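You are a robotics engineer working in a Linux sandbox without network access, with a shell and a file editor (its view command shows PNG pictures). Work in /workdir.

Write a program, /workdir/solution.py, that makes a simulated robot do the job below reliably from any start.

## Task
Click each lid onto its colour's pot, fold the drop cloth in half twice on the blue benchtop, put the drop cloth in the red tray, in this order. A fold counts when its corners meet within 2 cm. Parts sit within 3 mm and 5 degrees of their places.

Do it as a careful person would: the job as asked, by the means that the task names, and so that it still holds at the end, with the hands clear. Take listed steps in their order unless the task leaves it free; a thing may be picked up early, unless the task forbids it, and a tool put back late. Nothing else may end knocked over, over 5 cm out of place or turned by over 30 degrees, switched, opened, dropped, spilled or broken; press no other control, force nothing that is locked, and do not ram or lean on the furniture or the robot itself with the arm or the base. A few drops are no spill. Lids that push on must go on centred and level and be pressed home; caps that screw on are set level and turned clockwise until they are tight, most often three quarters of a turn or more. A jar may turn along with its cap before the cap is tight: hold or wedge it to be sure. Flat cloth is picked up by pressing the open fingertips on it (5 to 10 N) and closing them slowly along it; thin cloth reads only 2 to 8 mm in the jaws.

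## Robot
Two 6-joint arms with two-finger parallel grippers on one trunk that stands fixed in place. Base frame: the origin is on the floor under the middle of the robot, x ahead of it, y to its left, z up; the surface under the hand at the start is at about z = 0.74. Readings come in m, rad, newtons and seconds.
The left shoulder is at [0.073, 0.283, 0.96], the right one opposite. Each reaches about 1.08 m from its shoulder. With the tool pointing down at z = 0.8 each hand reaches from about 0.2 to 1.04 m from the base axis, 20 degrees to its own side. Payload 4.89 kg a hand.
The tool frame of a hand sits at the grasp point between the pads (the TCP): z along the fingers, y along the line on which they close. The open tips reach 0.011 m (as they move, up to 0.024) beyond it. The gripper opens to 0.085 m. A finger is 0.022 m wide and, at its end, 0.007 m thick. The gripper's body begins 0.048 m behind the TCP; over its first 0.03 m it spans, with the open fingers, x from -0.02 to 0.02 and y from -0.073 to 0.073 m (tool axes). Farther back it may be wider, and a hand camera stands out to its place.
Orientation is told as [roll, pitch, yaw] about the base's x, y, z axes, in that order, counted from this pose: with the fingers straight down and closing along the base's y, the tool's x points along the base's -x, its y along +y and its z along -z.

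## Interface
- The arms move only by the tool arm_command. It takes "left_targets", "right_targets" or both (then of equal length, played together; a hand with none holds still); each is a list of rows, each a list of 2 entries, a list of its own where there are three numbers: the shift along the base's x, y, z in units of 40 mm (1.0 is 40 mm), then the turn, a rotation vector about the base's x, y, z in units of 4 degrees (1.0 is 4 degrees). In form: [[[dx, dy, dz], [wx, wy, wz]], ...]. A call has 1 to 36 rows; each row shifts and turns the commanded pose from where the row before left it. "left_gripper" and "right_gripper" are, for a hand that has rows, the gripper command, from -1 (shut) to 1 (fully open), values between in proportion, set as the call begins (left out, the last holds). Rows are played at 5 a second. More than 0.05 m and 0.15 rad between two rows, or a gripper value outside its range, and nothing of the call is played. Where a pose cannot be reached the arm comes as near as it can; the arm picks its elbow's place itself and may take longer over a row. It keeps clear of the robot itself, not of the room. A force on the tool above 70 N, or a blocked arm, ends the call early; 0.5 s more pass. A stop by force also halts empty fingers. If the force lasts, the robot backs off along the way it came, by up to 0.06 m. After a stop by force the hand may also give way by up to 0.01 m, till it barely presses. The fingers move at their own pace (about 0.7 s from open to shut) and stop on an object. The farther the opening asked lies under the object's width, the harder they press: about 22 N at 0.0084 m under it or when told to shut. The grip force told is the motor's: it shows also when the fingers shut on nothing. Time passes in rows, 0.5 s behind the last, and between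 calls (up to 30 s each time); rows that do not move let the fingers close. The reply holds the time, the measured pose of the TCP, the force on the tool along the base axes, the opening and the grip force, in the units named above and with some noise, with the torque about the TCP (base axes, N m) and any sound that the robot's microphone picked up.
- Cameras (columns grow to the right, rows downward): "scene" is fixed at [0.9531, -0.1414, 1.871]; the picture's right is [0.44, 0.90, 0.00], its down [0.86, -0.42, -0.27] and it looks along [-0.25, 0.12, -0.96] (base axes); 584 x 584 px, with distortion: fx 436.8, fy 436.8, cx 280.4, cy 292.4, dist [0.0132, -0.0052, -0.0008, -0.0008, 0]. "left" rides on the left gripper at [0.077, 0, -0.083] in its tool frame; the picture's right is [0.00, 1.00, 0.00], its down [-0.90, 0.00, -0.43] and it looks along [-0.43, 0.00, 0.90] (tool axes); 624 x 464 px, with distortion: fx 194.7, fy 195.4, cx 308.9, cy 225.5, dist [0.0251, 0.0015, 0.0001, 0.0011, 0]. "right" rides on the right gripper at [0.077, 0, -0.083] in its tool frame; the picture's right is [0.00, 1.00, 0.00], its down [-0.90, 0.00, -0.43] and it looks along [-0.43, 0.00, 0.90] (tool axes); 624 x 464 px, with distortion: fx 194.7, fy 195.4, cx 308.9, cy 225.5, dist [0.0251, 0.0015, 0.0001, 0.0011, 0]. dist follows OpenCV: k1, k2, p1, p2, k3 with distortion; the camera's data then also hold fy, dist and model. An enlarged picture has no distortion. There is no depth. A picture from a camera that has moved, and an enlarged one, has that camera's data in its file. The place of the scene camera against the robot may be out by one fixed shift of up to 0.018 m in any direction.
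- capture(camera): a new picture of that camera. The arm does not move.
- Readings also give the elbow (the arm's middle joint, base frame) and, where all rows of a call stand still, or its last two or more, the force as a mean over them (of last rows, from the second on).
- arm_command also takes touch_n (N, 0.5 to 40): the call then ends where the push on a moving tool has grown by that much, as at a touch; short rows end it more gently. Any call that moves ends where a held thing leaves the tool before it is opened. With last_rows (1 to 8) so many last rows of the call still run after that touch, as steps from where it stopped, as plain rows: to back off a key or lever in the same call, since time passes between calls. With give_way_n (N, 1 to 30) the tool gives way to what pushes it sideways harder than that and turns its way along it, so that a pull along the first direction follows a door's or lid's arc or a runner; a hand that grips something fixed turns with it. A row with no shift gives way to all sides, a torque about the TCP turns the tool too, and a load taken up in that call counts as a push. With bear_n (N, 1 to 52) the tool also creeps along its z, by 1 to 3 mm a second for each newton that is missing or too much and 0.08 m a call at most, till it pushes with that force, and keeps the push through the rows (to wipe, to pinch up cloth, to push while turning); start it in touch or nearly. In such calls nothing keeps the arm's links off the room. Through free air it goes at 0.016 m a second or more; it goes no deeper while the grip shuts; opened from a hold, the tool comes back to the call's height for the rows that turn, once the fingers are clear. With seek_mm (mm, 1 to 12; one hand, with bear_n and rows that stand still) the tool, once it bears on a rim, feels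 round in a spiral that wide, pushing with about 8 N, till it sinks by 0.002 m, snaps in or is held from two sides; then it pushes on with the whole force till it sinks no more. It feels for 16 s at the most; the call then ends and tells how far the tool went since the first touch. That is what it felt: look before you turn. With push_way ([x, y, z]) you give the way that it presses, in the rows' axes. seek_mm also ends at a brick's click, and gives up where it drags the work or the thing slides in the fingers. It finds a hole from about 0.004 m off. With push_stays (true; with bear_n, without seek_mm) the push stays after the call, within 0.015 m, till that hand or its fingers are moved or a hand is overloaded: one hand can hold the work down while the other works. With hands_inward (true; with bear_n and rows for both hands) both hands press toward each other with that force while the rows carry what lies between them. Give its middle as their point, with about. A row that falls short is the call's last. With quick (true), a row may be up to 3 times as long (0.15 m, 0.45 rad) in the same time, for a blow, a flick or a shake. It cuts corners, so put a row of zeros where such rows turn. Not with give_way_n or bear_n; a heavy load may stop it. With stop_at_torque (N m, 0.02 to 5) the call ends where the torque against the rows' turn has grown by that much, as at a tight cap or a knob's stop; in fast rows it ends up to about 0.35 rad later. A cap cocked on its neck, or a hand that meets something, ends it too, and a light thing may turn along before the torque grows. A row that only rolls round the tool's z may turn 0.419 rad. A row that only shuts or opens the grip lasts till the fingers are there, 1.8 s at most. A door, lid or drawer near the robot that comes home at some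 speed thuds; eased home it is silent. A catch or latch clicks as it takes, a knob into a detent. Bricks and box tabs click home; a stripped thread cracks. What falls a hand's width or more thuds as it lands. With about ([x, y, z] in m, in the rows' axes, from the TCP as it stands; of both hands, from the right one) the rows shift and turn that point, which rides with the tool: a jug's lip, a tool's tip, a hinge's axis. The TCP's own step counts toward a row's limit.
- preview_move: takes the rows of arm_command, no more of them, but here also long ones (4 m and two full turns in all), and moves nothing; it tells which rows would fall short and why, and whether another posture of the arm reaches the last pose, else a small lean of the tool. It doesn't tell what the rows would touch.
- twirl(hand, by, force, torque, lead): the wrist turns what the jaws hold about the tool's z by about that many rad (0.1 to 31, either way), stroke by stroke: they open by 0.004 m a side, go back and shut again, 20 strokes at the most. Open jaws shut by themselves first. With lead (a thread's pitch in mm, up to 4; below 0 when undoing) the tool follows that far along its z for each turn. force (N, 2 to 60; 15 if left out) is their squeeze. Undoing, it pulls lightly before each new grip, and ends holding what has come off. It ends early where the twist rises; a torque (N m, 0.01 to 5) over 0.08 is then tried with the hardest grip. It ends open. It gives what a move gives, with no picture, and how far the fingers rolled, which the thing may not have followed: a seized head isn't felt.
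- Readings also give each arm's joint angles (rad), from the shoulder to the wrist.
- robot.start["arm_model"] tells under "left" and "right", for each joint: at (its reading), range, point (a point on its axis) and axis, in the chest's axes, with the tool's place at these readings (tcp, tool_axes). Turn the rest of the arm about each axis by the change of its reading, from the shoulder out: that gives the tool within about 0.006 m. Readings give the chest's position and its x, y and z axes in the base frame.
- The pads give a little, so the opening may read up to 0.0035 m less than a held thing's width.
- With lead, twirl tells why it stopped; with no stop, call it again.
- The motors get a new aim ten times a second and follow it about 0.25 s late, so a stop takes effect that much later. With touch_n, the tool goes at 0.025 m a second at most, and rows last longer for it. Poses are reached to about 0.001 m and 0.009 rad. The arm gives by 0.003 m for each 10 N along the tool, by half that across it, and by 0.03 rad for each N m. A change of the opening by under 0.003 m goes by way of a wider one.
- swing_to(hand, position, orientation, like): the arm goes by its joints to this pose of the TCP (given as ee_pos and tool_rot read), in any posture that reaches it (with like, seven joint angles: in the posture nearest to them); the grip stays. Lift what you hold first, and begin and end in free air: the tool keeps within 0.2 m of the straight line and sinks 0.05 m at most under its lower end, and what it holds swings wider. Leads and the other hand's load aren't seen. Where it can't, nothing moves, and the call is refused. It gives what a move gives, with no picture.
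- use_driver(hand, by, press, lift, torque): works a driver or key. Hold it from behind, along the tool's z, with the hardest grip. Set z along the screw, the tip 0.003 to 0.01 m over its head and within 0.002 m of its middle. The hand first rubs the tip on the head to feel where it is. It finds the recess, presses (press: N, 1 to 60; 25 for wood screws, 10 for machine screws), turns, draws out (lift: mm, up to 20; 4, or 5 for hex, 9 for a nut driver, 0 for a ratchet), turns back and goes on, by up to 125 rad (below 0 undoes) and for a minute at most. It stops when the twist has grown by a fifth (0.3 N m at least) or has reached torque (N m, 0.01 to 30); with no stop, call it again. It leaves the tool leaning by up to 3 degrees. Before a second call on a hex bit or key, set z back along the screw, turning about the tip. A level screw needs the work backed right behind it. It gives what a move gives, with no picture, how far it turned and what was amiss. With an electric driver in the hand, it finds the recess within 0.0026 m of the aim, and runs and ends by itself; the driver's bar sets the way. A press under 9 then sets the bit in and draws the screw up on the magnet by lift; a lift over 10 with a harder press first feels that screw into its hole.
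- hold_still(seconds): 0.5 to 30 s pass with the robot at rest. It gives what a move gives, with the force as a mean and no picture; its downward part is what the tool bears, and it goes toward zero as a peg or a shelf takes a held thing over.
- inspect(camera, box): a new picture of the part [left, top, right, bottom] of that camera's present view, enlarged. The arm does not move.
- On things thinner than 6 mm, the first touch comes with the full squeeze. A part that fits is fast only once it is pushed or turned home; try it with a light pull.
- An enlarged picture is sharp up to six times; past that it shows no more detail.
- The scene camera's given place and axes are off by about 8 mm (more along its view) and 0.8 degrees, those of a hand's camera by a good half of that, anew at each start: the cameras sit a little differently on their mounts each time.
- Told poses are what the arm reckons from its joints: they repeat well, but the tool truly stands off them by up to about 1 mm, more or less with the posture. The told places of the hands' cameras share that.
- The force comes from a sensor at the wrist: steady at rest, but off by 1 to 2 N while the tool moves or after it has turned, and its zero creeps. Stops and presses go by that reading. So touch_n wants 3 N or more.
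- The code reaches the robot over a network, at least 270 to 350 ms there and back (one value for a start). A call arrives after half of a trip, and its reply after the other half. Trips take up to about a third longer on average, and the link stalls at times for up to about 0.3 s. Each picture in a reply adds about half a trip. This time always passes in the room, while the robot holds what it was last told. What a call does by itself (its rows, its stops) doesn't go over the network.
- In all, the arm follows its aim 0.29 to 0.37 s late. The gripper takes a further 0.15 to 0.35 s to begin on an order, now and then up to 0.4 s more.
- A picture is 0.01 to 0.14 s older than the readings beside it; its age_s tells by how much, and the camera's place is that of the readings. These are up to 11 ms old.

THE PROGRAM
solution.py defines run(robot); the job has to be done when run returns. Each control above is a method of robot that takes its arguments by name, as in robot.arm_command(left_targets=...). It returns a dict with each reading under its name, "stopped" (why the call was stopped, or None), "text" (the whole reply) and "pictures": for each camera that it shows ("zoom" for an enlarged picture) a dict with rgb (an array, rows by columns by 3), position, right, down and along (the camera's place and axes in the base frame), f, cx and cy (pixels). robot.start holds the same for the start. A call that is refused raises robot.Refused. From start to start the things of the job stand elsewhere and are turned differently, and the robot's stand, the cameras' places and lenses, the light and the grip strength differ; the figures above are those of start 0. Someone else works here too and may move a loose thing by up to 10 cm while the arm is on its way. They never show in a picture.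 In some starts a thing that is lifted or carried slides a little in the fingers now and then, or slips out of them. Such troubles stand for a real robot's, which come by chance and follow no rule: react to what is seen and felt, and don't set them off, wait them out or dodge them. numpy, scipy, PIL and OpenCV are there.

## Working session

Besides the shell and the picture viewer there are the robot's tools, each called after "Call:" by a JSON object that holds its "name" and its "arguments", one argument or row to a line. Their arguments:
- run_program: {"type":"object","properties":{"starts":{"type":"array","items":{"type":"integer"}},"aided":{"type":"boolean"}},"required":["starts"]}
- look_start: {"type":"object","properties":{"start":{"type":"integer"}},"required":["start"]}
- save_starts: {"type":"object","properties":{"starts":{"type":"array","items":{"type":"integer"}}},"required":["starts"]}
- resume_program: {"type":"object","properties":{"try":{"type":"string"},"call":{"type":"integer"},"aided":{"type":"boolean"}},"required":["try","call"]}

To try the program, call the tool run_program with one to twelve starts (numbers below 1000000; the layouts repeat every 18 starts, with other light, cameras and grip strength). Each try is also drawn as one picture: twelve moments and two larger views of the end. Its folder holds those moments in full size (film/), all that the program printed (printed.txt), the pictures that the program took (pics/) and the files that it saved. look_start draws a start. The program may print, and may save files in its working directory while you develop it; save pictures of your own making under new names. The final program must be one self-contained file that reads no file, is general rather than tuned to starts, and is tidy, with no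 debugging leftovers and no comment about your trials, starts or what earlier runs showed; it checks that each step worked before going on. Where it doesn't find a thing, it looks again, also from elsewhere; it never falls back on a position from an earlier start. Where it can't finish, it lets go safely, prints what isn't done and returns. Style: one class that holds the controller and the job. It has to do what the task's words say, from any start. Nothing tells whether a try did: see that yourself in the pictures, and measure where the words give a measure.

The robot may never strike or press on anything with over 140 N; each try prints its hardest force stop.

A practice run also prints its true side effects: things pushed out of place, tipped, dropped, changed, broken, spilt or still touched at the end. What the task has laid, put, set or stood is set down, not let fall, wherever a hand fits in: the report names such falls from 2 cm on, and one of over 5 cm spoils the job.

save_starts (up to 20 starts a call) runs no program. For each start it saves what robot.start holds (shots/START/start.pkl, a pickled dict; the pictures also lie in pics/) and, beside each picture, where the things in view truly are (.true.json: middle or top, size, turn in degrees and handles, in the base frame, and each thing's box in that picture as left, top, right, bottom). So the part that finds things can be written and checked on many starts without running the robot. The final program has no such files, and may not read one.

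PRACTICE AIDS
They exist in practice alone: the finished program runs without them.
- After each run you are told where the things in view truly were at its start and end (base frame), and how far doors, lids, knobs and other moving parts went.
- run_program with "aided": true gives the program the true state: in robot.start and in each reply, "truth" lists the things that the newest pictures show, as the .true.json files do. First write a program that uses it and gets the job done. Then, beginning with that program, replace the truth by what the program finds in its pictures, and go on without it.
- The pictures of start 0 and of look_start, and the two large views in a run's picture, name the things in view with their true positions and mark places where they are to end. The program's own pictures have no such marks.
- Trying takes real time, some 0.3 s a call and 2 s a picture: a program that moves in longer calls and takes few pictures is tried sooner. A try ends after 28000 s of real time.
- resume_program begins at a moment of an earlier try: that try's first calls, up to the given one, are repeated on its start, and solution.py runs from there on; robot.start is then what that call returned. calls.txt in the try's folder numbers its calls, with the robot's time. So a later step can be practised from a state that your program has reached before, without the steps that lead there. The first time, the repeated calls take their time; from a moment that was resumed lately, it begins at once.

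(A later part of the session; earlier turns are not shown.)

```bash
cd /workdir && cat src/b_see.py
```

```text
    # ------------------------------------------------------------------ pictures

    def look(self, camera, part=None):
        if part is None:
            return self.prepare(camera, self.robot.capture(camera=camera)["pictures"][camera])
        return self.prepare(camera, self.robot.inspect(camera=camera, box=part)["pictures"]["zoom"])

    def look_from_above(self, middle, half):
        """The scene camera's enlarged picture of a square of the bench."""
        whole = dict(self.robot.start["pictures"]["scene"], camera="scene", mount=np.eye(3))
        columns, rows = self.project(whole, self.grid(level(middle), half, half, half))
        size = np.array(np.shape(whole["rgb"])[1::-1])
        first = np.clip([columns.min(), rows.min()], 0, size - 100)
        last = np.clip([columns.max(), rows.max()], 100, size)
        return self.look("scene", [int(side) for side in (*first, *last)])

    def look_by_hand(self, hand, target, distance, yaw=0.0):
        """Brings the hand's camera before the target, with the fingers shut and out of the way."""
        def pose(lean):
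            axes = attitude(yaw, lean)
            return level(target) - distance * attitude(yaw, lean + 8)[:, 2] + axes @ (TIP * Z - CAMERA), axes

        self.travel({hand: pose(self.least_lean(hand, pose, (12, 22, 32)))}, 0.0)
        return self.look(hand, WIDE)

    def prepare(self, camera, picture):
        """Adds what later steps need: the mount's axes and log colours relative to the bench's."""
        log = np.log(cv2.GaussianBlur(np.asarray(picture["rgb"], np.float32), (0, 0), 0.6) + 8)
        some = cv2.blur(log, (3, 3))[::3, ::3].reshape(-1, 3)
        blueness = some[:, 2] - some[:, 0]
        counts, steps = np.histogram(blueness, np.arange(0.26, 0.9, 0.02))
        commonest = steps[np.argmax(ndimage.gaussian_filter1d(counts, 1))] + 0.01
        apart = np.abs(blueness - commonest)
        bench = np.median(some[apart <= apart.min() + 0.04], axis=0)
        mount = self.pose(camera)[1] if camera in HANDS else np.eye(3)
        return dict(picture, camera=camera, mount=mount, tone=log - bench)

    def viewpoint(self, picture):
        """The camera's place and axes (as rows), with the error of its mount taken out."""
        shift, twist = self.mount_error[picture["camera"]].reshape(2, 3) @ picture["mount"].T
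        axes = np.array([picture["right"], picture["down"], picture["along"]])
        return picture["position"] + shift, Rotation.from_rotvec(twist).apply(axes)

    def project(self, picture, points):
        eye, axes = self.viewpoint(picture)
        local = (points - eye) @ axes.T
        depth = np.maximum(local[..., 2], 1e-3)
        x, y = np.clip(local[..., 0] / depth, -4, 4), np.clip(local[..., 1] / depth, -4, 4)
        k1, k2, p1, p2, k3 = picture.get("dist", np.zeros(5))
        r2 = x * x + y * y
        radial = 1 + r2 * (k1 + r2 * (k2 + r2 * k3))
        x, y = (x * radial + 2 * p1 * x * y + p2 * (r2 + 2 * x * x),
                y * radial + 2 * p2 * x * y + p1 * (r2 + 2 * y * y))
        return picture["cx"] + picture["f"] * x, picture["cy"] + picture.get("fy", picture["f"]) * y

    def tones(self, picture, points):
        """The colours seen at a two-dimensional array of points; NaN outside the picture."""
        columns, rows = self.project(picture, points)
        return cv2.remap(picture["tone"], columns.astype(np.float32), rows.astype(np.float32),
                         cv2.INTER_LINEAR, borderValue=(np.nan,) * 3)

    @staticmethod
    def grid(middle, half_u, half_v, step, u=X):
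        """A level array of points: rows advance along u, columns to its left."""
        along, across = (step * np.arange(-round(half / step), round(half / step) + 1) for half in (half_u, half_v))
        return middle + along[:, None, None] * u + across[None, :, None] * np.cross(Z, u)

    def fit_mounts(self, pictures, middle):
        """Finds the mount errors at which all pictures agree on where the cloth's paint spots lie."""
        step, patch, search = 0.001, 18, 40
        points = self.grid(level(middle, CLOTH_TOP), 0.19, 0.24, step)
        flats = [cv2.GaussianBlur(np.nan_to_num(self.tones(p, points)), (0, 0), 1.2) for p in pictures]
        border = patch + search
        inner = flats[0].mean(axis=2)[border:-border, border:-border]
        sightings = []
        for spot, (j, i) in enumerate(cv2.goodFeaturesToTrack(inner, 60, 0.01, 22, blockSize=15)[:, 0].astype(int) + border):
            template = flats[0][i - patch:i + patch + 1, j - patch:j + patch + 1]
            for index, flat in enumerate(flats):
                match = cv2.matchTemplate(flat[i - border:i + border + 1, j - border:j + border + 1],
                                          template, cv2.TM_CCOEFF_NORMED)
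                if match.max() > 0.9:
                    sightings.append((spot, index, points[i, j] + step * level(self.summit(match) - search, 0)))
        spots, indices, places = map(np.array, zip(*sightings))
        cameras = list(self.mount_error)
        owner = np.array([cameras.index(pictures[k]["camera"]) for k in indices])
        mounts = np.array([pictures[k]["mount"] for k in indices])
        eyes = np.array([pictures[k]["position"] for k in indices])
        usual = np.outer([1.0, 0.6, 0.6], [0.01] * 3 + [0.012] * 3)

        def disagreement(scaled):
            errors = (scaled.reshape(3, 6) * usual)[owner]
            origins = eyes + np.einsum("nij,nj->ni", mounts, errors[:, :3])
            rays = Rotation.from_rotvec(np.einsum("nij,nj->ni", mounts, errors[:, 3:])).apply(places - eyes)
            hits = (origins + rays * ((CLOTH_TOP - origins[:, 2]) / rays[:, 2])[:, None])[:, :2]
            means = np.column_stack([np.bincount(spots, c) / np.bincount(spots) for c in hits.T])
            return np.r_[(hits - means[spots]).ravel() / 0.0005, scaled]

        rough = least_squares(disagreement, np.zeros(18), loss="soft_l1")
        fine = least_squares(disagreement, rough.x, loss="cauchy")
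        self.mount_error = dict(zip(cameras, fine.x.reshape(3, 6) * usual))
        agreeing = np.linalg.norm(fine.fun[:-18].reshape(-1, 2), axis=1) < 2
        return np.bincount(indices[agreeing], minlength=len(pictures)).min() >= 8

    @staticmethod
    def summit(score):
        """The row and column of the highest score, to a fraction of a cell."""
        i, j = np.clip(np.unravel_index(np.argmax(score), score.shape), 1, np.array(score.shape) - 2)
        lines = np.array([score[i - 1:i + 2, j], score[i, j - 1:j + 2]])
        bend = np.maximum(2 * lines[:, 1] - lines[:, 0] - lines[:, 2], 1e-9)
        return np.array([i, j]) + np.clip((lines[:, 2] - lines[:, 0]) / (2 * bend), -1, 1)

    # ------------------------------------------------------------------ finding lids and pots

    @staticmethod
    def unshaded(tone):
        """A colour with its brightness played down, so that shade counts for little."""
        return tone - 0.7 * tone.mean(axis=-1, keepdims=True)

    @staticmethod
    def hue(tone):
        """A unit vector for a strong colour and about zero for black, whatever the sheen on it."""
        colour = np.exp(tone) * BENCH_COLOUR
        chroma = colour - colour.mean()
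        return chroma / max(np.linalg.norm(chroma), 40)

    def circles(self, picture, middle, half, radius):
        """Rough middles of round outlines of this radius, at the height of the given middle."""
        step = 0.0015
        points = self.grid(middle, half, half, step)
        flat = cv2.GaussianBlur(np.nan_to_num(self.unshaded(self.tones(picture, points))), (0, 0), 0.8)
        du, dv = np.gradient(flat, axis=(0, 1))
        uu, vv, uv = (du * du).sum(axis=2), (dv * dv).sum(axis=2), (du * dv).sum(axis=2)
        offsets = self.grid(np.zeros(3), radius + 0.004, radius + 0.004, step)
        ring = np.exp(-((np.linalg.norm(offsets, axis=2) - radius) / step) ** 2)
        angle = 2 * np.arctan2(offsets[..., 1], offsets[..., 0])
        score = sum(cv2.filter2D(part / (uu + vv + 0.002), -1, ring * wave(angle) / ring.sum())
                    for part, wave in ((uu - vv, np.cos), (2 * uv, np.sin)))
        peaks = (score > 0.4) & (score == ndimage.maximum_filter(score, round(2 * radius / step)))
        return points[peaks][np.argsort(-score[peaks])]

    def fit_disc(self, picture, top, radius, height=0.0):
        """Fits the outline of a standing cylinder of one colour: (middle of its top, colour, share seen)."""
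        angles = np.radians(np.arange(0, 360, 5))
        normals = np.column_stack([np.cos(angles), np.sin(angles), 0 * angles])
        eye = self.viewpoint(picture)[0]
        for span in (0.005, 0.0025):
            inside = np.nan_to_num(self.tones(picture, top + normals[:, None] * np.linspace(0.2, 0.75, 6)[:, None] * radius))
            tone = np.median(inside, axis=(0, 1))
            facing = normals @ (eye - top) > radius
            radii = radius + span * np.linspace(-1.5, 1.5, 31)
            rays = (top - height * facing[:, None] * Z)[:, None] + normals[:, None] * radii[:, None]
            change = np.nan_to_num(self.unshaded(self.tones(picture, rays) - tone))
            outside = change[np.arange(len(rays)), 18 + np.linalg.norm(change[:, 18:], axis=2).argmax(axis=1)]
            beyond = np.clip(np.einsum("nrc,nc->nr", change, outside) / ((outside ** 2).sum(axis=1)[:, None] + 0.01), 0, 1)
            rise = ndimage.gaussian_filter1d(beyond, 1.5, axis=1, order=1).clip(0)
            shifts = self.grid(np.zeros(3), span, span, span / 10)
            score = sum(np.interp(radius + shifts @ normal, radii, row) for normal, row in zip(normals, rise))
            top = top + level(self.summit(score) - 10, 0) * span / 10
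        edged = np.mean(beyond[:, 15:24].max(axis=1) - beyond[:, :8].max(axis=1) > 0.5)
        even = np.mean(np.linalg.norm((np.exp(inside) - np.exp(tone)) * BENCH_COLOUR, axis=2) < 25)
        return top, self.hue(tone), edged * even

    # ------------------------------------------------------------------ finding bench, cloth and tray

    def surfaces(self, picture, points):
        """Masks that tell what is seen at the points."""
        tone = cv2.GaussianBlur(self.tones(picture, points), (3, 3), 0)
        light, warm, red = tone.mean(axis=2), tone[..., 0] - tone[..., 2], tone[..., 0] - tone[..., 1]
        tinge = red - 0.52 * warm               # zero from the bench's blue through its glare to white
        bench = (np.abs(tinge) < 0.06) & (warm > -0.15) & (warm < 0.38) & (light > -0.9)
        tray = (red > 0.85) & (red > 0.72 * warm) & (light < 0.25)
        cream = (light > 0.05) & (warm > 0.55) & (tinge < -0.02) & (np.abs(red - 0.33) < 0.15)
        paint = (light > -0.3) & (np.abs(tinge) > 0.06) | (light > 0.1) & (warm > 0.64)
        return {"bench": bench, "tray": tray, "cream": cream, "cloth": cream | paint & ~tray}

    @staticmethod
    def box(mask, points, least_area):
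        """The rectangle round a mask's main parts (near right, near left, far left, far right), or None."""
        labels, count = ndimage.label(ndimage.binary_opening(mask, np.ones((3, 3))))
        areas = np.bincount(labels.ravel())[1:] * np.sum((points[1, 0] - points[0, 0]) ** 2)
        if count == 0 or areas.max() < least_area:
            return None
        kept = points[np.isin(labels, 1 + np.flatnonzero(areas > 0.15 * areas.max()))]
        corners = cv2.boxPoints(cv2.minAreaRect(kept[:, :2].astype(np.float32)))
        order = np.argsort([-heading(c) for c in corners - corners.mean(axis=0)])
        corners = np.array([level(c) for c in corners[order]])
        return np.roll(corners, -np.argmax([unit(side)[1] for side in np.roll(corners, -1, axis=0) - corners]), axis=0)

    @staticmethod
    def frame(corners):
        """A four-sided outline's forward and leftward axes, its depth and its width."""
        across = corners[1] + corners[2] - corners[0] - corners[3]
        u = np.cross(unit(across), Z)
        return u, unit(across), (corners[2] + corners[3] - corners[0] - corners[1]) @ u / 2, np.linalg.norm(across) / 2

    def cloth_corner(self, picture, corner, way_a, way_b, span=0.015):
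        """A corner from the two edges that run away from it along the given ways, or None."""
        for inward, along in ((way_a, way_b), (way_b, way_a), (way_a, way_b)):
            points = self.grid(level(corner, CLOTH_TOP) + 0.04 * along, span + 0.005, 0.03, 0.001, -inward)
            share = self.surfaces(picture, points)["cloth"].mean(axis=1)
            edge = int(np.argmax(np.cumsum(share - 0.4)))
            if not 2 < edge < len(share) - 3:
                return None
            corner = corner - inward * 0.001 * (edge + 1 - len(share) // 2)
        return corner

    def find_bench(self, picture):
        points = self.grid(level([1.0, 0.0]), 0.7, 1.1, 0.004)
        return self.box(self.surfaces(picture, points)["bench"], points, 0.15)

    def find_cloth(self, picture):
        """The corners of the cloth, open or folded, if all of it is in view."""
        points = self.bench_grid(CLOTH_TOP)
        corners = self.box(self.surfaces(picture, points)["cream"], points, 0.008)
        if corners is None or not self.in_view(picture, corners):
            return None
        fine = [self.cloth_corner(picture, c, unit(corners[k - 1] - c), unit(corners[k - 3] - c))
                for k, c in enumerate(corners)]
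        return np.array([c if f is None else f for c, f in zip(corners, fine)])

    def find_tray(self, picture):
        """The tray's corners. What looks red both at its foot and at its rim is its footprint."""
        foot, rim = self.bench_grid(BENCH + 0.004), self.bench_grid(BENCH + TRAY_HEIGHT)
        corners = self.box(self.surfaces(picture, foot)["tray"] & self.surfaces(picture, rim)["tray"], foot, 0.006)
        if corners is None or np.abs(np.sort(self.frame(corners)[2:]) - np.sort(TRAY_SIZE)).max() > 0.02:
            return None
        return corners

    def bench_grid(self, z):
        u, _, depth, width = self.frame(self.bench)
        return self.grid(level(self.bench.mean(axis=0), z), depth / 2 + 0.02, width / 2 + 0.1, 0.002, u)

    def in_view(self, picture, corners):
        middle = corners.mean(axis=0)
        return bool(np.isfinite(self.tones(picture, middle + 1.02 * (corners - middle)[None])).all())
```

```bash
cd /workdir && cat src/c_lids.py src/d_cloth.py src/z_run.py tools/dev.py mk py tools/off.py
```

```text
    # ------------------------------------------------------------------ getting to know the bench

    def search(self, find, what, hand, guess):
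        """Looks where a thing should be, then from above, then along the bench."""
        if guess is not None:
            found = find(self.look_by_hand(hand, guess.mean(axis=0), 0.36))
            if found is not None:
                return found
        self.park(*HANDS)
        found = find(self.look("scene"))
        for y in (-0.5, -0.25, 0.0, 0.25):
            if found is None:
                found = find(self.look_by_hand(hand, [0.8, y], 0.42, 60 * (y - 0.4 * SIDE[hand])))
        if found is None:
            raise RuntimeError(f"{what} is nowhere to be seen")
        return found

    def survey(self):
        """Finds bench, cloth and tray, and sets the three cameras right against the cloth's pattern."""
        self.bench = self.search(self.find_bench, "the bench", "right", None)
        self.cloth = self.search(self.find_cloth, "the cloth", "right", None)
        for _ in range(2):
            self.mount_error = {camera: np.zeros(6) for camera in self.mount_error}
            middle = self.cloth.mean(axis=0)
            self.park(*HANDS)
            pictures = [self.look_from_above(middle, 0.25)]
            for hand, side in SIDE.items():
                pictures += [self.look_by_hand(hand, middle - 0.02 * X + 0.07 * side * Y, distance, side * yaw)
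                             for distance, yaw in ((0.27, 50), (0.17, -10), (0.27, -70))]
                self.park(hand)
            if self.fit_mounts(pictures, middle):
                whole = self.look("scene")
                self.bench, self.tray = self.find_bench(whole), self.find_tray(whole)
                self.cloth = self.search(self.find_cloth, "the cloth", "right", None)
                return
            self.cloth = self.search(self.find_cloth, "the cloth", "right", None)
        raise RuntimeError("the cameras do not agree on where the cloth lies")

    # ------------------------------------------------------------------ lids

    def discs(self, views, z, radius, height, least):
        """The round things of one kind in pictures of squares of the bench, the clearest first."""
        fits = [self.fit_disc(picture, rough, radius, height)
                for picture, middle in views for rough in self.circles(picture, level(middle, z), 0.28, radius)]
        found = []
        for place, hue, share in sorted(fits, key=lambda fit: -fit[2]):
            if share > least and all(np.linalg.norm(place - other["place"]) > 0.03 for other in found):
                found.append({"place": place, "hue": hue, "share": share})
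        return found

    def disc_near(self, picture, thing, radius, height):
        """The exact place of a lid or pot if it is still about where it was, else None."""
        for rough in self.circles(picture, thing["place"], 0.05, radius):
            place, hue, share = self.fit_disc(picture, rough, radius, height)
            if share > 0.55 and alike(hue, thing["hue"]) and np.linalg.norm(place - thing["place"]) < 0.025:
                return place
        return None

    def find_lids_and_pots(self, by_hand):
        """Brings the list of pots up to date and returns the lids that lie loose."""
        squares = [self.bench[0] + part * (self.bench[1] - self.bench[0]) + 0.24 * X for part in (0.8, 0.5)]
        if by_hand:
            views = [(self.look_by_hand("left", middle - 0.05 * X, 0.42), middle) for middle in squares]
        else:
            self.park(*HANDS)
            views = [(self.look_from_above(middle, 0.28), middle) for middle in squares]
        for seen in self.discs(views, BENCH + POT_HEIGHT, PAINT_RADIUS, 0.0, 0.7)[::-1]:
            if outside(self.cloth, seen["place"]) > 0:
                pot = self.pot_for(seen)
                if pot is None:
                    self.pots.append(dict(seen, closed=False))
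                elif seen["share"] > 0.85 or not pot["closed"]:
                    pot.update(place=seen["place"], closed=False)
        return [lid for lid in self.discs(views, BENCH + LID_HEIGHT, LID_RADIUS, LID_HEIGHT, 0.45)
                if not any(alike(lid["hue"], pot["hue"]) if pot["closed"]
                           else np.linalg.norm(level(lid["place"]) - level(pot["place"])) < 0.03 for pot in self.pots)]

    def pot_for(self, thing):
        return next((pot for pot in self.pots if alike(pot["hue"], thing["hue"])), None)

    def free_yaw(self, lid, others):
        """The turn of the hand at which the open fingers keep clear of cloth, pots and other lids."""
        def merit(yaw):
            fingers = [level(lid["place"]) + turn(Z, yaw) @ [x, y, 0] for x in (-0.013, 0, 0.011) for y in (-0.036, 0.036)]
            rooms = [outside(self.cloth, finger) for finger in fingers]
            for things, radius in ((others, LID_RADIUS + 0.003), (self.pots, 0.045)):
                rooms += [np.linalg.norm(finger - level(thing["place"])) - radius for finger in fingers for thing in things]
            return min(*rooms, 0.012) - abs(yaw) * 3e-5

        return max(range(-90, 91, 10), key=merit)

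    def close_pot(self, lid, pot, others):
        """Takes the lid to its pot and presses it on. False if things were not as seen or it did not click."""
        hand, yaw = "left", self.free_yaw(lid, others)
        beyond = pot["place"] + 0.033 * X
        lean = self.least_lean(hand, lambda lean: (beyond + 0.02 * Z, attitude(0, lean)), (12, 18, 24, 30))

        def at(place, rise, yaw=0.0):
            """The pose that holds a lid level over this place, risen so far from the bench."""
            return {hand: (level(place, BENCH + 0.0005 + 0.011 * np.sin(np.radians(lean)) + rise), attitude(yaw, lean))}

        if not self.travel(at(lid["place"], 0.056, yaw), 0.054):
            return False
        home = self.disc_near(self.look(hand, CLOSE), lid, LID_RADIUS, LID_HEIGHT)
        if home is None:
            return False
        self.move(at(home, 0.03, yaw), step=0.015)
        if not self.move(at(home, 0.0, yaw), step=0.005, rest=1, touch_n=8):
            return False
        self.move(at(home, 0.0, yaw), opening=0.025)
        if not self.holds_lid(hand):
            self.move(self.shifted([hand], 0), opening=0.054)
            return False
        self.move(at(home, 0.046, yaw), at(beyond, 0.046), step=0.03, rest=1)
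        mouth = self.disc_near(self.look(hand, CLOSE), pot, PAINT_RADIUS, 0.0) if self.holds_lid(hand) else None
        if mouth is not None:
            self.move(at(mouth, 0.045), step=0.02, rest=1)
            pot.update(place=mouth, closed=self.holds_lid(hand) and self.press_home(hand, at(mouth, SEAT - 0.008)))
        if not pot["closed"] and self.holds_lid(hand):
            self.move(at(self.aim[hand][0], 0.048), step=0.02)
            self.move(at(home, 0.046, yaw), at(home, 0.025, yaw), step=0.03)
            self.move(at(home, 0.0, yaw), step=0.003, touch_n=4)
        self.move(self.shifted([hand], 0), opening=0.049)
        self.move(self.shifted([hand], 0.035 * Z), step=0.02)
        return pot["closed"]

    def holds_lid(self, hand):
        return abs(self.opening(hand) - 2 * LID_RADIUS) < 0.004

    def press_home(self, hand, below):
        """Touches down and presses. True if the lid clicked."""
        for step, force in ((0.002, 4), (0.001, 15)):
            self.move(below, step=step, touch_n=force)
            if "snap" in self.reply["text"]:
                return True
        return False

    def close_pots(self):
        fruitless = 0
        while fruitless < 6:
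            lids = self.find_lids_and_pots(by_hand=fruitless % 3 == 2)
            if self.pots and all(pot["closed"] for pot in self.pots) and (not lids or fruitless > 2):
                return
            fruitless += 1
            while lids:
                lid = lids.pop(0)
                pot = self.pot_for(lid)
                if pot is not None and not pot["closed"] and self.close_pot(lid, pot, lids):
                    fruitless = 0
        raise RuntimeError("a lid or its pot was not found, or the lid would not click on")

    # ------------------------------------------------------------------ cloth

    def holds_cloth(self, *hands):
        return all(self.opening(hand) > 0.001 for hand in hands)

    def pinch(self, grips, opening, force, tilts=()):
        """Presses the open fingertips down astride an edge and shuts them along the bench.

        Each tilt is (opening, turn of the hand) on the way, to keep the outer finger under a thick edge.
        """
        short = TIP - np.interp(opening, (0.021, 0.042, 0.051, 0.064), (0.0245, 0.0225, 0.021, 0.0182))

        def over(height):
            return {hand: (level(place, BENCH + height - short), axes) for hand, (place, axes) in grips.items()}

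        if not self.travel(over(0.04), opening):
            return False
        self.move(over(0.04), rest=2)
        drift = {hand: self.reply[hand + "_force"][2] for hand in grips}
        self.move(over(0.002), step=0.01, rest=1)
        for hand, (_, axes) in grips.items():
            press = {"bear_n": max(1.0, force + drift[hand]), "push_way": [0, 0, -1]}
            self.move(self.shifted([hand], 0), rest=1, **press)
            for narrower, tilt in tilts:
                self.move({hand: (self.aim[hand][0], tilt @ axes)}, opening=narrower, rest=1, **press)
            self.move(self.shifted([hand], 0), opening=0.0005, rest=1, **press)
        self.move({hand: (self.aim[hand][0] + 0.012 * Z, axes) for hand, (_, axes) in grips.items()},
                  opening=0.0, step=0.005, rest=1)
        return self.holds_cloth(*grips)

    def let_go(self, hands, outward):
        """Opens the fingers while drawing them off the edge, so that it lies down flat, and lifts them."""
        self.move(self.shifted(hands, 0.021 * outward), opening=0.053, step=0.0075)
        self.move(self.shifted(hands, 0.06 * Z), step=0.02)

    def carry(self, *waypoints, step=0.014, rest=0):
        hands = list(waypoints[0])
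        if not self.move(*waypoints, step=step, rest=rest) and self.holds_cloth(*hands):
            self.move(waypoints[-1], step=step, rest=rest)
        if not self.holds_cloth(*hands):
            raise RuntimeError("the cloth slipped out of the fingers")

    def strip_place(self, width):
        """The middle of the folded cloth's open edge: near the bench's front, between tray and pots."""
        front = (self.bench[0, 0] + self.bench[1, 0]) / 2 + 0.068
        rim = np.concatenate(np.linspace(self.tray, np.roll(self.tray, 1, axis=0), 30))
        right = max(rim[rim[:, 0] < front + 0.19, 1], default=rim[:, 1].max()) + width / 2
        left = min(pot["place"][1] for pot in self.pots) - 0.043 - width / 2
        return level([front, np.clip(left, right + 0.055, right + 0.09)])

    def lower_edge(self, expected, width):
        """The two corners that already lie on the bench while the hands still hold the other two."""
        ends = {}
        for hand, side in SIDE.items():
            guess = expected + side * width / 2 * Y
            corner = self.cloth_corner(self.look(hand, WIDE), guess, X, -side * Y, span=0.025)
            ends[hand] = guess if corner is None else corner
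        return ends

    def fold_once(self):
        """Lifts the cloth by its near edge, lays the hanging half down and brings the held half back over it."""
        inside, from_side, opening = 0.034, 0.035, 0.042
        self.tray = self.search(self.find_tray, "the tray", "right", self.tray)
        for _ in range(4):
            self.cloth = self.search(self.find_cloth, "the cloth", "right", self.cloth)
            u, v, depth, width = self.frame(self.cloth)
            corners = {"right": self.cloth[0], "left": self.cloth[1]}
            if self.pinch({hand: (corners[hand] + (inside - opening / 2) * u - side * from_side * v,
                                  attitude(heading(u) - 90 * side)) for hand, side in SIDE.items()}, opening, 7):
                break
            self.let_go(HANDS, -u)
            self.park("left")
        else:
            raise RuntimeError("the cloth's edge could not be picked up")
        left, right = (self.aim[hand][0] for hand in HANDS)
        span, hang = np.linalg.norm(left - right) - 0.004, depth - inside

        def both(middle, u, forward, height, lean=0.0):
            v = np.cross(Z, u)
            return {hand: (level(middle, BENCH + height) + forward * u + side * span / 2 * v,
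                           turn(v, -lean) @ attitude(heading(u) - 90 * side)) for hand, side in SIDE.items()}

        start, edge = (left + right) / 2, self.strip_place(width)
        ahead = np.clip(edge[0] + 0.09 - start[0], 0.0, 0.08)
        self.carry(both(start, u, ahead / 2, 0.1), both(start, u, ahead, hang + 0.02), step=0.025)
        self.carry(*(both(edge, X, *point) for point in ((0, hang + 0.02), (0.02, hang), (0.06, hang - 0.02),
                                                         (0.18, hang - 0.13, 15), (0.14, 0.11, 10))), rest=1)
        ends = self.lower_edge(edge + 0.007 * X, width)
        edge, u = (ends["left"] + ends["right"]) / 2, np.cross(unit(ends["left"] - ends["right"]), Z)
        self.carry(*(both(edge, u, inside - 0.002 + forward, height)
                     for forward, height in ((0.05, 0.075), (0.01, 0.04), (0, 0.028))), step=0.012, rest=1)
        self.let_go(HANDS, -u)
        self.park("left")
        self.check_fold(edge + depth / 4 * u, depth / 2, width)

    def check_fold(self, middle, depth, width):
        """Corners that miss each other make the outline larger than half the cloth."""
        self.cloth = self.search(self.find_cloth, "the cloth", "right", middle[None])
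        sides = np.linalg.norm(self.cloth - np.roll(self.cloth, 1, axis=0), axis=1)
        if np.abs(sides - [depth, width, depth, width]).max() > 0.025:
            raise RuntimeError("the cloth's corners do not meet")

    def take_end(self, hand, corner, u, inward, inside, force, tilts):
        """Picks up all layers of a folded end. Returns the gripped spot's place on the bench, or None."""
        upright, outward_down, opening = attitude(heading(u)), np.cross(inward, Z), inside + 0.009
        place = corner + GRIP_ALONG * u + (inside - opening / 2) * inward
        if self.pinch({hand: (place, turn(outward_down, tilts[0]) @ upright)}, opening, force,
                      [(narrower, turn(outward_down, more)) for narrower, more in zip((0.035, 0.02), tilts[1:])]):
            place = level(self.aim[hand][0])
            self.move({hand: (place + 0.02 * inward + 0.055 * Z, upright)},
                      {hand: (place + 0.07 * inward + 0.085 * Z, upright)}, step=0.014, rest=1)
            spot = place - (GRIP_ALONG - 0.022) * u + 0.005 * inward
            if self.holds_cloth(hand) and self.bare_share(hand, spot, u) > 0.7:
                return place
            self.move({hand: (place + 0.02 * inward + 0.05 * Z, upright)},
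                      {hand: (place + 0.025 * Z, upright)}, step=0.014)
        self.let_go([hand], -inward)
        return None

    def bare_share(self, hand, spot, u):
        return self.surfaces(self.look(hand), self.grid(level(spot), 0.01, 0.01, 0.001, u))["bench"].mean()

    def fold_again(self):
        """Carries the strip's left end over to its right end."""
        inside = 0.04
        for attempt in range(4):
            u, v, depth, width = self.frame(self.cloth)
            far_end = self.cloth[1] + GRIP_ALONG * u + 0.06 * Z, turn(u, -3.5) @ attitude(heading(u))
            hand = "right" if self.reaches("right", far_end) else "left"
            self.park(*set(HANDS) - {hand})
            start = self.take_end(hand, self.cloth[1], u, -v, inside, 8 + 4 * attempt, [3.5])
            if start is not None:
                break
            self.cloth = self.search(self.find_cloth, "the cloth", hand, self.cloth)
        else:
            raise RuntimeError("the two layers could not be picked up together")

        def arc(corner, first, last):
            way = corner + GRIP_ALONG * u + (inside + 0.002) * v - start
            poses = [(start + way * (0.25 * (1 - np.cos(np.pi * t)) + 0.5 * t)
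                      + Z * (0.012 + 0.013 * t + 0.42 * np.linalg.norm(way) * np.sin(np.pi * t)),
                      turn(u, roll * np.interp(t, (0.3, 0.8), (0, 1))) @ attitude(heading(u)))
                     for t in np.arange(first, last + 0.01, 0.04)]
            self.carry(*({hand: pose} for pose in poses), step=0.025, rest=1)

        corner = self.cloth[0] + (inside / 2) * v
        roll = self.least_lean(hand, lambda roll: (corner + GRIP_ALONG * u + inside * v + 0.07 * Z,
                                                   turn(u, roll) @ attitude(heading(u))), (20, 10, 0, -10, -20))
        arc(corner, 0.36, 0.6)
        seen = self.cloth_corner(self.look(hand), corner, v, u, span=0.03)
        corner = corner if seen is None else seen
        arc(corner, 0.64, 1.0)
        self.move(self.shifted([hand], 0), opening=0.035)
        self.move(self.shifted([hand], 0.01 * Z - 0.04 * v), self.shifted([hand], 0.06 * Z - 0.04 * v), step=0.012)
        self.park("left")
        self.check_fold(corner + depth / 2 * u + width / 4 * v, depth, width / 2)

    def put_in_tray(self):
        """Lifts the folded cloth by its open end and lays it down lengthwise in the tray."""
        hand, inside = "right", 0.045
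        self.tray = self.search(self.find_tray, "the tray", hand, self.tray)
        for _ in range(4):
            u, v, depth, width = self.frame(self.cloth)
            start = self.take_end(hand, self.cloth[0], u, v, inside, 18, [5.5, 2.5, 10])
            if start is not None:
                break
            self.cloth = self.search(self.find_cloth, "the cloth", hand, self.cloth)
        else:
            raise RuntimeError("the four layers could not be picked up together")
        hang = width - inside
        self.carry({hand: (start + 0.09 * v + (hang + 0.07) * Z, attitude(heading(u)))})

        def over_tray(forward, height, lean):
            way, across, length, breadth = self.frame(self.tray)
            v = way if length > breadth else across
            u = np.cross(v, Z)
            place = self.tray.mean(axis=0) + (GRIP_ALONG - depth / 2) * u + (inside - width / 2 + forward) * v
            return place + height * Z, turn(u, lean) @ attitude(heading(u))

        def within_reach(forward, height, lean):
            lean = self.least_lean(hand, lambda lean: over_tray(forward, height, lean), range(lean, 51, 10))
            return {hand: over_tray(forward, height, lean)}

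        self.carry(within_reach(hang, hang + 0.07, 20), rest=1)
        seen = self.find_tray(self.look(hand))
        self.tray = self.tray if seen is None else seen
        self.carry(*(within_reach(*point) for point in ((hang, hang + 0.07, 20), (hang - 0.01, hang + 0.02, 20),
                                                        (hang - 0.06, hang - 0.02, 0), (0.01, 0.04, 0), (0, 0.028, 0))), rest=1)
        self.let_go([hand], -unit(level(self.aim[hand][1][:, 1], 0)))
        self.cloth = self.search(self.find_cloth, "the cloth", hand, self.tray)
        if max(outside(self.tray, corner) for corner in self.cloth) > 0.005:
            raise RuntimeError("the cloth lies over the tray's rim")

    # ------------------------------------------------------------------ the job

    def run(self):
        self.survey()
        self.close_pots()
        self.fold_once()
        self.fold_again()
        self.put_in_tray()
        self.park(*HANDS)


def run(robot):
    Job(robot).run()


# ---------------- development wrapper: logs calls and truth, never feeds the truth to the job
import time, pickle, traceback, os, json
_F=open('log.txt','w'); _T={}
def _log(*a): print(*a,file=_F,flush=True)
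def _s(x):
    if isinstance(x,dict):
        if 'rgb' in x: return '<pic>'
        return {k:_s(v) for k,v in x.items() if k!='hue'}
    if isinstance(x,np.ndarray): return np.round(x[...,:2] if x.ndim==2 else x,4).tolist()
    if isinstance(x,(list,tuple)): return [_s(v) for v in x]
    if isinstance(x,(float,np.floating)): return round(float(x),4)
    if isinstance(x,np.bool_): return bool(x)
    return x
class _Robot:
    def __init__(s,r): s.r=r; s.start=r.start; s.Refused=r.Refused; s.n=0; s.job=None
    def __getattr__(s,name):
        def call(**k):
            s.n+=1; r=getattr(s.r,name)(**k)
            if name in('capture','inspect'):
                fresh={t['name']:t for t in r.get('truth') or []}; _T.update(fresh)
                extra=''
                if 'drop cloth' in fresh and s.job.pots and all(p['closed'] for p in s.job.pots):
                    c=np.array(fresh['drop cloth']['own_corners']); extra='CLOTH %s top %s'%((1000*(c-[0,0,.74])).round().astype(int).tolist(),fresh['drop cloth']['top_z'])
                _log(s.n,name,k['camera'],extra)
            elif name=='preview_move':
                if 'fall short' in r['text'] or s.n<12: _log(s.n,'preview',r['text'][:110])
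            else:
                H=[h for h in HANDS if h+'_targets' in k]
                ex=[l[:150] for l in r['text'].split('\n') if not l.startswith(('left_','right_','chest','clock','left joints','right joints'))]
                _log(s.n,r['clock'],{a:_s(b) for a,b in k.items() if not a.endswith(('targets','gripper','push_way'))} or '',*['%s n%d %s F%s op %.4f'%(h[0],len(k[h+'_targets']),r[h+'_ee_pos'],r[h+'_force'],r[h+'_opening']) for h in H],*ex,r['stopped'] if r['stopped'] and not any('stopped' in l for l in ex) else '')
            return r
        return call
def _wrap(name):
    f=getattr(Job,name,None)
    if f is None: return
    def g(self,*a,**k):
        out=f(self,*a,**k); note=''
        if name=='disc_near' and out is not None:
            if a[3]>0: C=[np.array(t['centre']) for n,t in _T.items() if n.endswith('lid')]
            elif 'paint pot set' in _T: t=_T['paint pot set']; C=[t['centre']+turn(Z,t['yaw']+90)@[dx,dy,0] for dx in(-.03,.03) for dy in(-.09,-.03,.03,.09)]
            else: C=[]
            if C: note='ERR %s'%np.round(1000*min(((out-c)[:2] for c in C),key=np.linalg.norm),1).tolist()
        if name=='fit_mounts': pickle.dump(self.mount_error,open('mount.pkl','wb'))
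        if name in('close_pots','fold_once','fold_again','survey'): pickle.dump({k:getattr(self,k) for k in self.__dict__ if k not in('robot','reply','aim')},open(name+'.pkl','wb')); note='call %d %s'%(self.robot.n,time.strftime('%H:%M:%S'))
        _log('=>',name,len(out) if name=='find_lids_and_pots' else _s(out),note); return out
    setattr(Job,name,g)
for _n in 'fit_mounts survey find_bench find_cloth find_tray find_lids_and_pots disc_near free_yaw close_pot close_pots fold_once fold_again put_in_tray strip_place pinch lifted_whole bare_share lower_edge'.split(): _wrap(_n)
def run(robot):
    R=_Robot(robot); J=R.job=Job(R); _log('START',time.strftime('%H:%M:%S'))
    try: _main(J)
    except Exception: _log(traceback.format_exc()); print('crashed')
    _log('END',time.strftime('%H:%M:%S'))
def _main(J): J.run()
#!/bin/bash
cd /workdir; cat src/[a-z]_*.py "$@" > solution.py; python3 -m py_compile solution.py && wc -l solution.py
#!/bin/bash
cd /workdir; PYTHONPATH=/workdir:$PYTHONPATH exec python3 "$@"
import pickle,glob,sys,types,numpy as np,cv2
sys.path.insert(0,'/workdir')
from tools.layouts import truth
from scipy.spatial.transform import Rotation as Rot
S=types.ModuleType('S'); exec(compile(''.join(open(f).read() for f in sorted(glob.glob('/workdir/src/[a-z]_*.py'))),'/workdir/build.py','exec'),S.__dict__)
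open('/workdir/build.py','w').write(''.join(open(f).read() for f in sorted(glob.glob('/workdir/src/[a-z]_*.py'))))
np.set_printoptions(precision=4,suppress=True,linewidth=200)
def job():
    r=types.SimpleNamespace(start=pickle.load(open('/workdir/shots/0/start.pkl','rb'))); return S.Job(r)
def load(d):
    J=job(); out=[]
    for e in pickle.load(open(d+'/data.pkl','rb')):
        h=e['hand']
        if h!='scene':
            J.reply=dict(J.reply); J.reply[h+'_ee_pos']=e['pose'][0]; J.reply[h+'_tool_rot']=Rot.from_matrix(e['pose'][1]@np.diag([-1.,1,-1])).as_euler('xyz')
        p=J.prepare(h,e['pic']); p.update(tag=e['tag'],truth=e['truth'],pose=e['pose']); out.append(p)
    return J,out
def show(t): return np.clip(np.exp(np.nan_to_num(t,nan=-3))*np.array([88,123,158])-8,0,255).astype(np.uint8)
def mont(ims,cols,fn='/tmp/m.png'):
    ims=[np.dstack([i]*3) if i.ndim==2 else i for i in ims]
    h=max(i.shape[0] for i in ims)+2; w=max(i.shape[1] for i in ims)+2; W=np.zeros((h*((len(ims)+cols-1)//cols),w*cols,3),np.uint8)
    for k,i in enumerate(ims): W[h*(k//cols):h*(k//cols)+i.shape[0],w*(k%cols):w*(k%cols)+i.shape[1]]=i
    cv2.imwrite(fn,W[...,::-1])
import json,os
AX=np.array([[0,1,0],[-0.9018,0,-0.4321],[-0.4321,0,0.9018]])
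def runjob(d,stage='survey'):
    J=job(); J.__dict__.update(pickle.load(open(f'{d}/{stage}.pkl','rb'))); return J
def pic(J,f,cam):
    p={k:np.array(v) if isinstance(v,list) else v for k,v in json.load(open(f[:-3]+'json')).items()}; p['rgb']=cv2.imread(f)[...,::-1]
    p=J.prepare(cam,p)
    if cam!='scene': p['mount']=np.array([p['right'],p['down'],p['along']]).T@AX
    return p
```

```bash
cd /workdir && ls runs | grep 021 && cat runs/021_start228/log.txt | cut -c1-220 | tail -40; sed -n '/=> fold_again/,$p' runs/021_start205/log.txt | cut -c1-230
```

```text
021_start205
021_start208
021_start211
021_start216
021_start220
021_start228
5 inspect right 
=> find_bench [[0.5747, -0.8037], [0.5801, 0.1361], [1.301, 0.132], [1.2956, -0.8078]] 
6 12.7  r n12 [0.4193, -0.5498, 1.0242] F[-0.3, -0.1, 0.1] op 0.0000 
7 capture scene 
=> find_cloth None 
8 preview every row is in reach
9 16.9  r n12 [0.749, -0.4944, 1.0695] F[-0.6, 0.1, -0.5] op 0.0000 
10 inspect right 
=> find_cloth None 
11 preview every row is in reach
12 20.6  r n9 [0.7491, -0.2581, 1.0693] F[-0.5, 0.1, -1.4] op 0.0000 
13 inspect right 
=> find_cloth None 
15 24.2  r n9 [0.7529, -0.0212, 1.0693] F[0.5, 0.2, -1.1] op 0.0000 
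16 inspect right 
=> find_cloth None 
17 preview right hand would fall short: row 1 (row 1: joint 3 at its end (1 is at the shoulder); short by 0.065 m and 0.0
19 28.2  r n9 [0.716, 0.1823, 1.0556] F[1.0, -0.3, -1.1] op 0.0000 
20 inspect right 
=> find_cloth None 
Traceback (most recent call last):
  File "solution.py", line 798, in run
    try: _main(J)
         ~~~~~^^^
  File "solution.py", line 801, in _main
    def _main(J): J.run()
                  ~~~~~^^
  File "solution.py", line 737, in run
    self.survey()
    ~~~~~~~~~~~^^
  File "solution.py", line 785, in g
    out=f(self,*a,**k); note=''
  File "solution.py", line 410, in survey
    self.cloth = self.search(self.find_cloth, "the cloth", "right", None)
                 ~~~~~~~~~~~^^^^^^^^^^^^^^^^^^^^^^^^^^^^^^^^^^^^^^^^^^^^^
  File "solution.py", line 404, in search
    raise RuntimeError(f"{what} is nowhere to be seen")
RuntimeError: the cloth is nowhere to be seen

END 23:58:31
=> fold_again None call 185 00:08:21
187 369.0  r n12 [0.89, -0.3726, 1.0132] F[0.1, -0.4, -0.1] op 0.0000 
188 inspect right CLOTH [[756, -130, 9], [753, -126, 2], [758, -128, 1], [759, -126, 11]] top 0.759
=> find_tray [[0.7572, -0.4322], [0.8177, -0.2322], [1.0844, -0.3129], [1.0239, -0.5129]] 
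189 373.9  r n12 [0.8144, -0.1165, 0.8006] F[0.2, -0.2, -0.4] op 0.0540 
190 375.5  r n3 [0.8145, -0.1166, 0.8005] F[0.2, -0.4, -0.2] op 0.0540 
191 377.5  r n5 [0.8152, -0.1164, 0.7634] F[-0.6, -0.3, 1.9] op 0.0544 
192 378.9 {'bear_n': 17.8} r n2 [0.815, -0.1182, 0.7617] F[-3.5, -4.3, 14.2] op 0.0556 
193 380.9 {'bear_n': 17.8} r n2 [0.8154, -0.1217, 0.7655] F[-5.0, -9.8, 22.1] op 0.0364 
194 382.7 {'bear_n': 17.8} r n3 [0.8162, -0.1257, 0.7674] F[0.5, -0.8, 1.7] op 0.0188 stopped in row 3 (right hand): the held thing left the tool; the commanded pose is now the measured one 
195 384.7 {'bear_n': 17.8} r n2 [0.8185, -0.1256, 0.7671] F[1.3, 0.5, 16.9] op 0.0028 
196 386.5  r n4 [0.8167, -0.1209, 0.771] F[0.8, -0.6, 1.0] op 0.0024 
=> pinch True 
197 389.5  r n10 [0.8158, -0.0489, 0.849] F[-0.1, -0.8, 0.0] op 0.0024 
198 capture right CLOTH [[761, -32, 103], [757, -52, 96], [756, -139, 1], [765, -29, 106]] top 0.846
=> bare_share 0.0 
199 392.7  r n8 [0.8165, -0.1191, 0.7886] F[0.1, 0.2, 0.1] op 0.0024 
200 394.9  r n3 [0.8162, -0.1397, 0.7892] F[-0.3, 0.2, -0.2] op 0.0536 
201 396.5  r n3 [0.8161, -0.1397, 0.8493] F[0.7, -0.5, -0.1] op 0.0536 
203 400.1  r n8 [0.8001, -0.0291, 1.0131] F[-0.3, -0.7, 0.1] op 0.0000 
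204 inspect right CLOTH [[755, -146, 5], [750, -140, 2], [755, -141, 1], [758, -144, 9]] top 0.758
=> find_cloth [[0.7542, -0.1477], [0.7418, 0.0554], [0.8968, 0.064], [0.9041, -0.1393]] 
205 404.1  r n9 [0.8124, -0.13, 0.8002] F[0.1, 0.0, -0.2] op 0.0544 
206 405.8  r n3 [0.8124, -0.1299, 0.8003] F[0.5, -0.1, 0.0] op 0.0544 
207 407.8  r n5 [0.8132, -0.1295, 0.7631] F[0.5, -0.3, 3.3] op 0.0544 
208 409.3 {'bear_n': 18.0} r n2 [0.8134, -0.131, 0.7617] F[-2.4, -4.1, 14.2] op 0.0560 
209 410.7 {'bear_n': 18.0} r n2 [0.8142, -0.1346, 0.7658] F[-2.6, -9.4, 20.9] op 0.0364 
210 412.3 {'bear_n': 18.0} r n3 [0.8148, -0.1387, 0.7674] F[-2.5, -10.6, 20.9] op 0.0212 
211 414.1 {'bear_n': 18.0} r n2 [0.815, -0.1349, 0.7658] F[-1.6, -3.4, 17.9] op 0.0036 
212 416.0  r n4 [0.8136, -0.1292, 0.771] F[1.4, 0.3, 2.9] op 0.0028 
=> pinch True 
213 419.0  r n10 [0.8084, -0.0568, 0.8471] F[0.2, -0.2, -0.2] op 0.0028 
214 capture right CLOTH [[754, -50, 102], [749, -71, 95], [748, -144, 1], [757, -49, 106]] top 0.846
=> bare_share 0.0 
215 422.1  r n8 [0.8137, -0.1274, 0.7897] F[-0.1, 0.0, 0.3] op 0.0028 
216 424.4  r n3 [0.8151, -0.1482, 0.7893] F[-0.3, 0.3, -0.2] op 0.0532 
217 425.9  r n3 [0.8148, -0.1483, 0.8496] F[0.1, 0.0, -0.6] op 0.0532 
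219 429.5  r n8 [0.794, -0.0418, 1.0137] F[-0.2, -0.7, 0.1] op 0.0000 
220 inspect right CLOTH [[754, -158, 7], [748, -154, 3], [749, -151, 1], [755, -156, 10]] top 0.758
=> find_cloth [[0.749, -0.1603], [0.7391, 0.0444], [0.8948, 0.0519], [0.9027, -0.1508]] 
221 433.7  r n9 [0.8087, -0.1422, 0.8003] F[0.0, -0.6, -0.3] op 0.0544 
222 435.4  r n3 [0.8086, -0.1421, 0.8002] F[0.2, -0.3, -0.3] op 0.0544 
223 437.4  r n5 [0.8089, -0.1419, 0.7631] F[0.4, 0.0, 1.4] op 0.0544 
224 438.8 {'bear_n': 17.7} r n2 [0.8091, -0.1439, 0.7619] F[-4.0, -3.9, 13.3] op 0.0560 
225 440.2 {'bear_n': 17.7} r n2 [0.8099, -0.1481, 0.7657] F[-4.6, -11.1, 22.3] op 0.0364 
226 441.9 {'bear_n': 17.7} r n3 [0.8101, -0.1519, 0.7674] F[-4.1, -11.3, 19.7] op 0.0204 
227 443.6 {'bear_n': 17.7} r n2 [0.8108, -0.1482, 0.7657] F[-0.5, -3.8, 16.8] op 0.0028 
228 445.4  r n4 [0.8089, -0.1419, 0.7702] F[0.4, -0.2, 1.6] op 0.0028 
=> pinch True 
229 448.4  r n10 [0.8054, -0.0703, 0.8485] F[0.3, -0.3, -0.2] op 0.0028 
230 capture right CLOTH [[755, -63, 106], [749, -88, 98], [746, -158, 1], [758, -59, 108]] top 0.848
=> bare_share 0.0 
231 451.6  r n8 [0.8083, -0.1395, 0.7886] F[0.2, 0.4, 0.2] op 0.0028 
232 453.8  r n3 [0.8091, -0.1611, 0.7885] F[-0.2, 0.7, -0.3] op 0.0532 
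233 455.4  r n3 [0.8095, -0.1611, 0.8485] F[-0.2, 0.5, -1.0] op 0.0532 
235 459.2  r n8 [0.7908, -0.0536, 1.0126] F[-0.1, -0.9, -0.1] op 0.0000 
236 inspect right CLOTH [[752, -167, 5], [744, -162, 3], [745, -160, 1], [753, -165, 10]] top 0.758
=> find_cloth [[0.7449, -0.1682], [0.7323, 0.0354], [0.8886, 0.0453], [0.9, -0.1564]] 
237 463.4  r n9 [0.8032, -0.1495, 0.7995] F[0.1, -0.2, 0.0] op 0.0536 
238 465.0  r n3 [0.8032, -0.1494, 0.7996] F[0.0, -0.5, -0.2] op 0.0536 
239 467.0  r n5 [0.8034, -0.1494, 0.7634] F[-0.7, 0.5, 3.7] op 0.0540 
240 468.4 {'bear_n': 17.8} r n2 [0.8036, -0.1506, 0.7619] F[-3.8, -4.3, 14.5] op 0.0552 
241 469.8 {'bear_n': 17.8} r n2 [0.8045, -0.1544, 0.7655] F[-4.1, -10.3, 20.2] op 0.0368 
242 471.4 {'bear_n': 17.8} r n3 [0.8057, -0.1588, 0.7676] F[-1.6, -11.7, 20.5] op 0.0208 
243 477.6 {'bear_n': 17.8} r n2 [0.8052, -0.1558, 0.7658] F[-0.3, -4.4, 17.4] op 0.0064 
244 479.4  r n4 [0.8042, -0.1488, 0.773] F[0.8, 1.3, 5.6] op 0.0036 
=> pinch True 
245 482.4  r n10 [0.7993, -0.0768, 0.8456] F[-0.4, -0.1, -0.1] op 0.0028 
246 capture right CLOTH [[750, -76, 102], [746, -97, 93], [745, -168, 1], [755, -72, 110]] top 0.85
=> bare_share 0.0 
247 485.5  r n8 [0.8048, -0.1468, 0.789] F[-0.2, 0.6, 0.2] op 0.0028 
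248 487.7  r n3 [0.8054, -0.1669, 0.7894] F[-0.4, 0.2, -0.1] op 0.0528 
249 489.3  r n3 [0.8052, -0.1672, 0.8495] F[-0.1, 0.0, -0.3] op 0.0528 
251 493.1  r n8 [0.7859, -0.0613, 1.0134] F[-0.6, -0.4, 0.2] op 0.0000 
252 inspect right CLOTH [[754, -186, 6], [744, -181, 2], [746, -179, 1], [754, -184, 11]] top 0.757
=> find_cloth [[0.7468, -0.1891], [0.7263, 0.0143], [0.881, 0.0317], [0.9013, -0.1698]] 
Traceback (most recent call last):
  File "solution.py", line 798, in run
    try: _main(J)
         ~~~~~^^^
  File "solution.py", line 801, in _main
    def _main(J): J.run()
                  ~~~~~^^
  File "solution.py", line 741, in run
    self.put_in_tray()
    ~~~~~~~~~~~~~~~~^^
  File "solution.py", line 785, in g
    out=f(self,*a,**k); note=''
  File "solution.py", line 709, in put_in_tray
    raise RuntimeError("the four layers could not be picked up together")
RuntimeError: the four layers could not be picked up together

END 00:15:37
```

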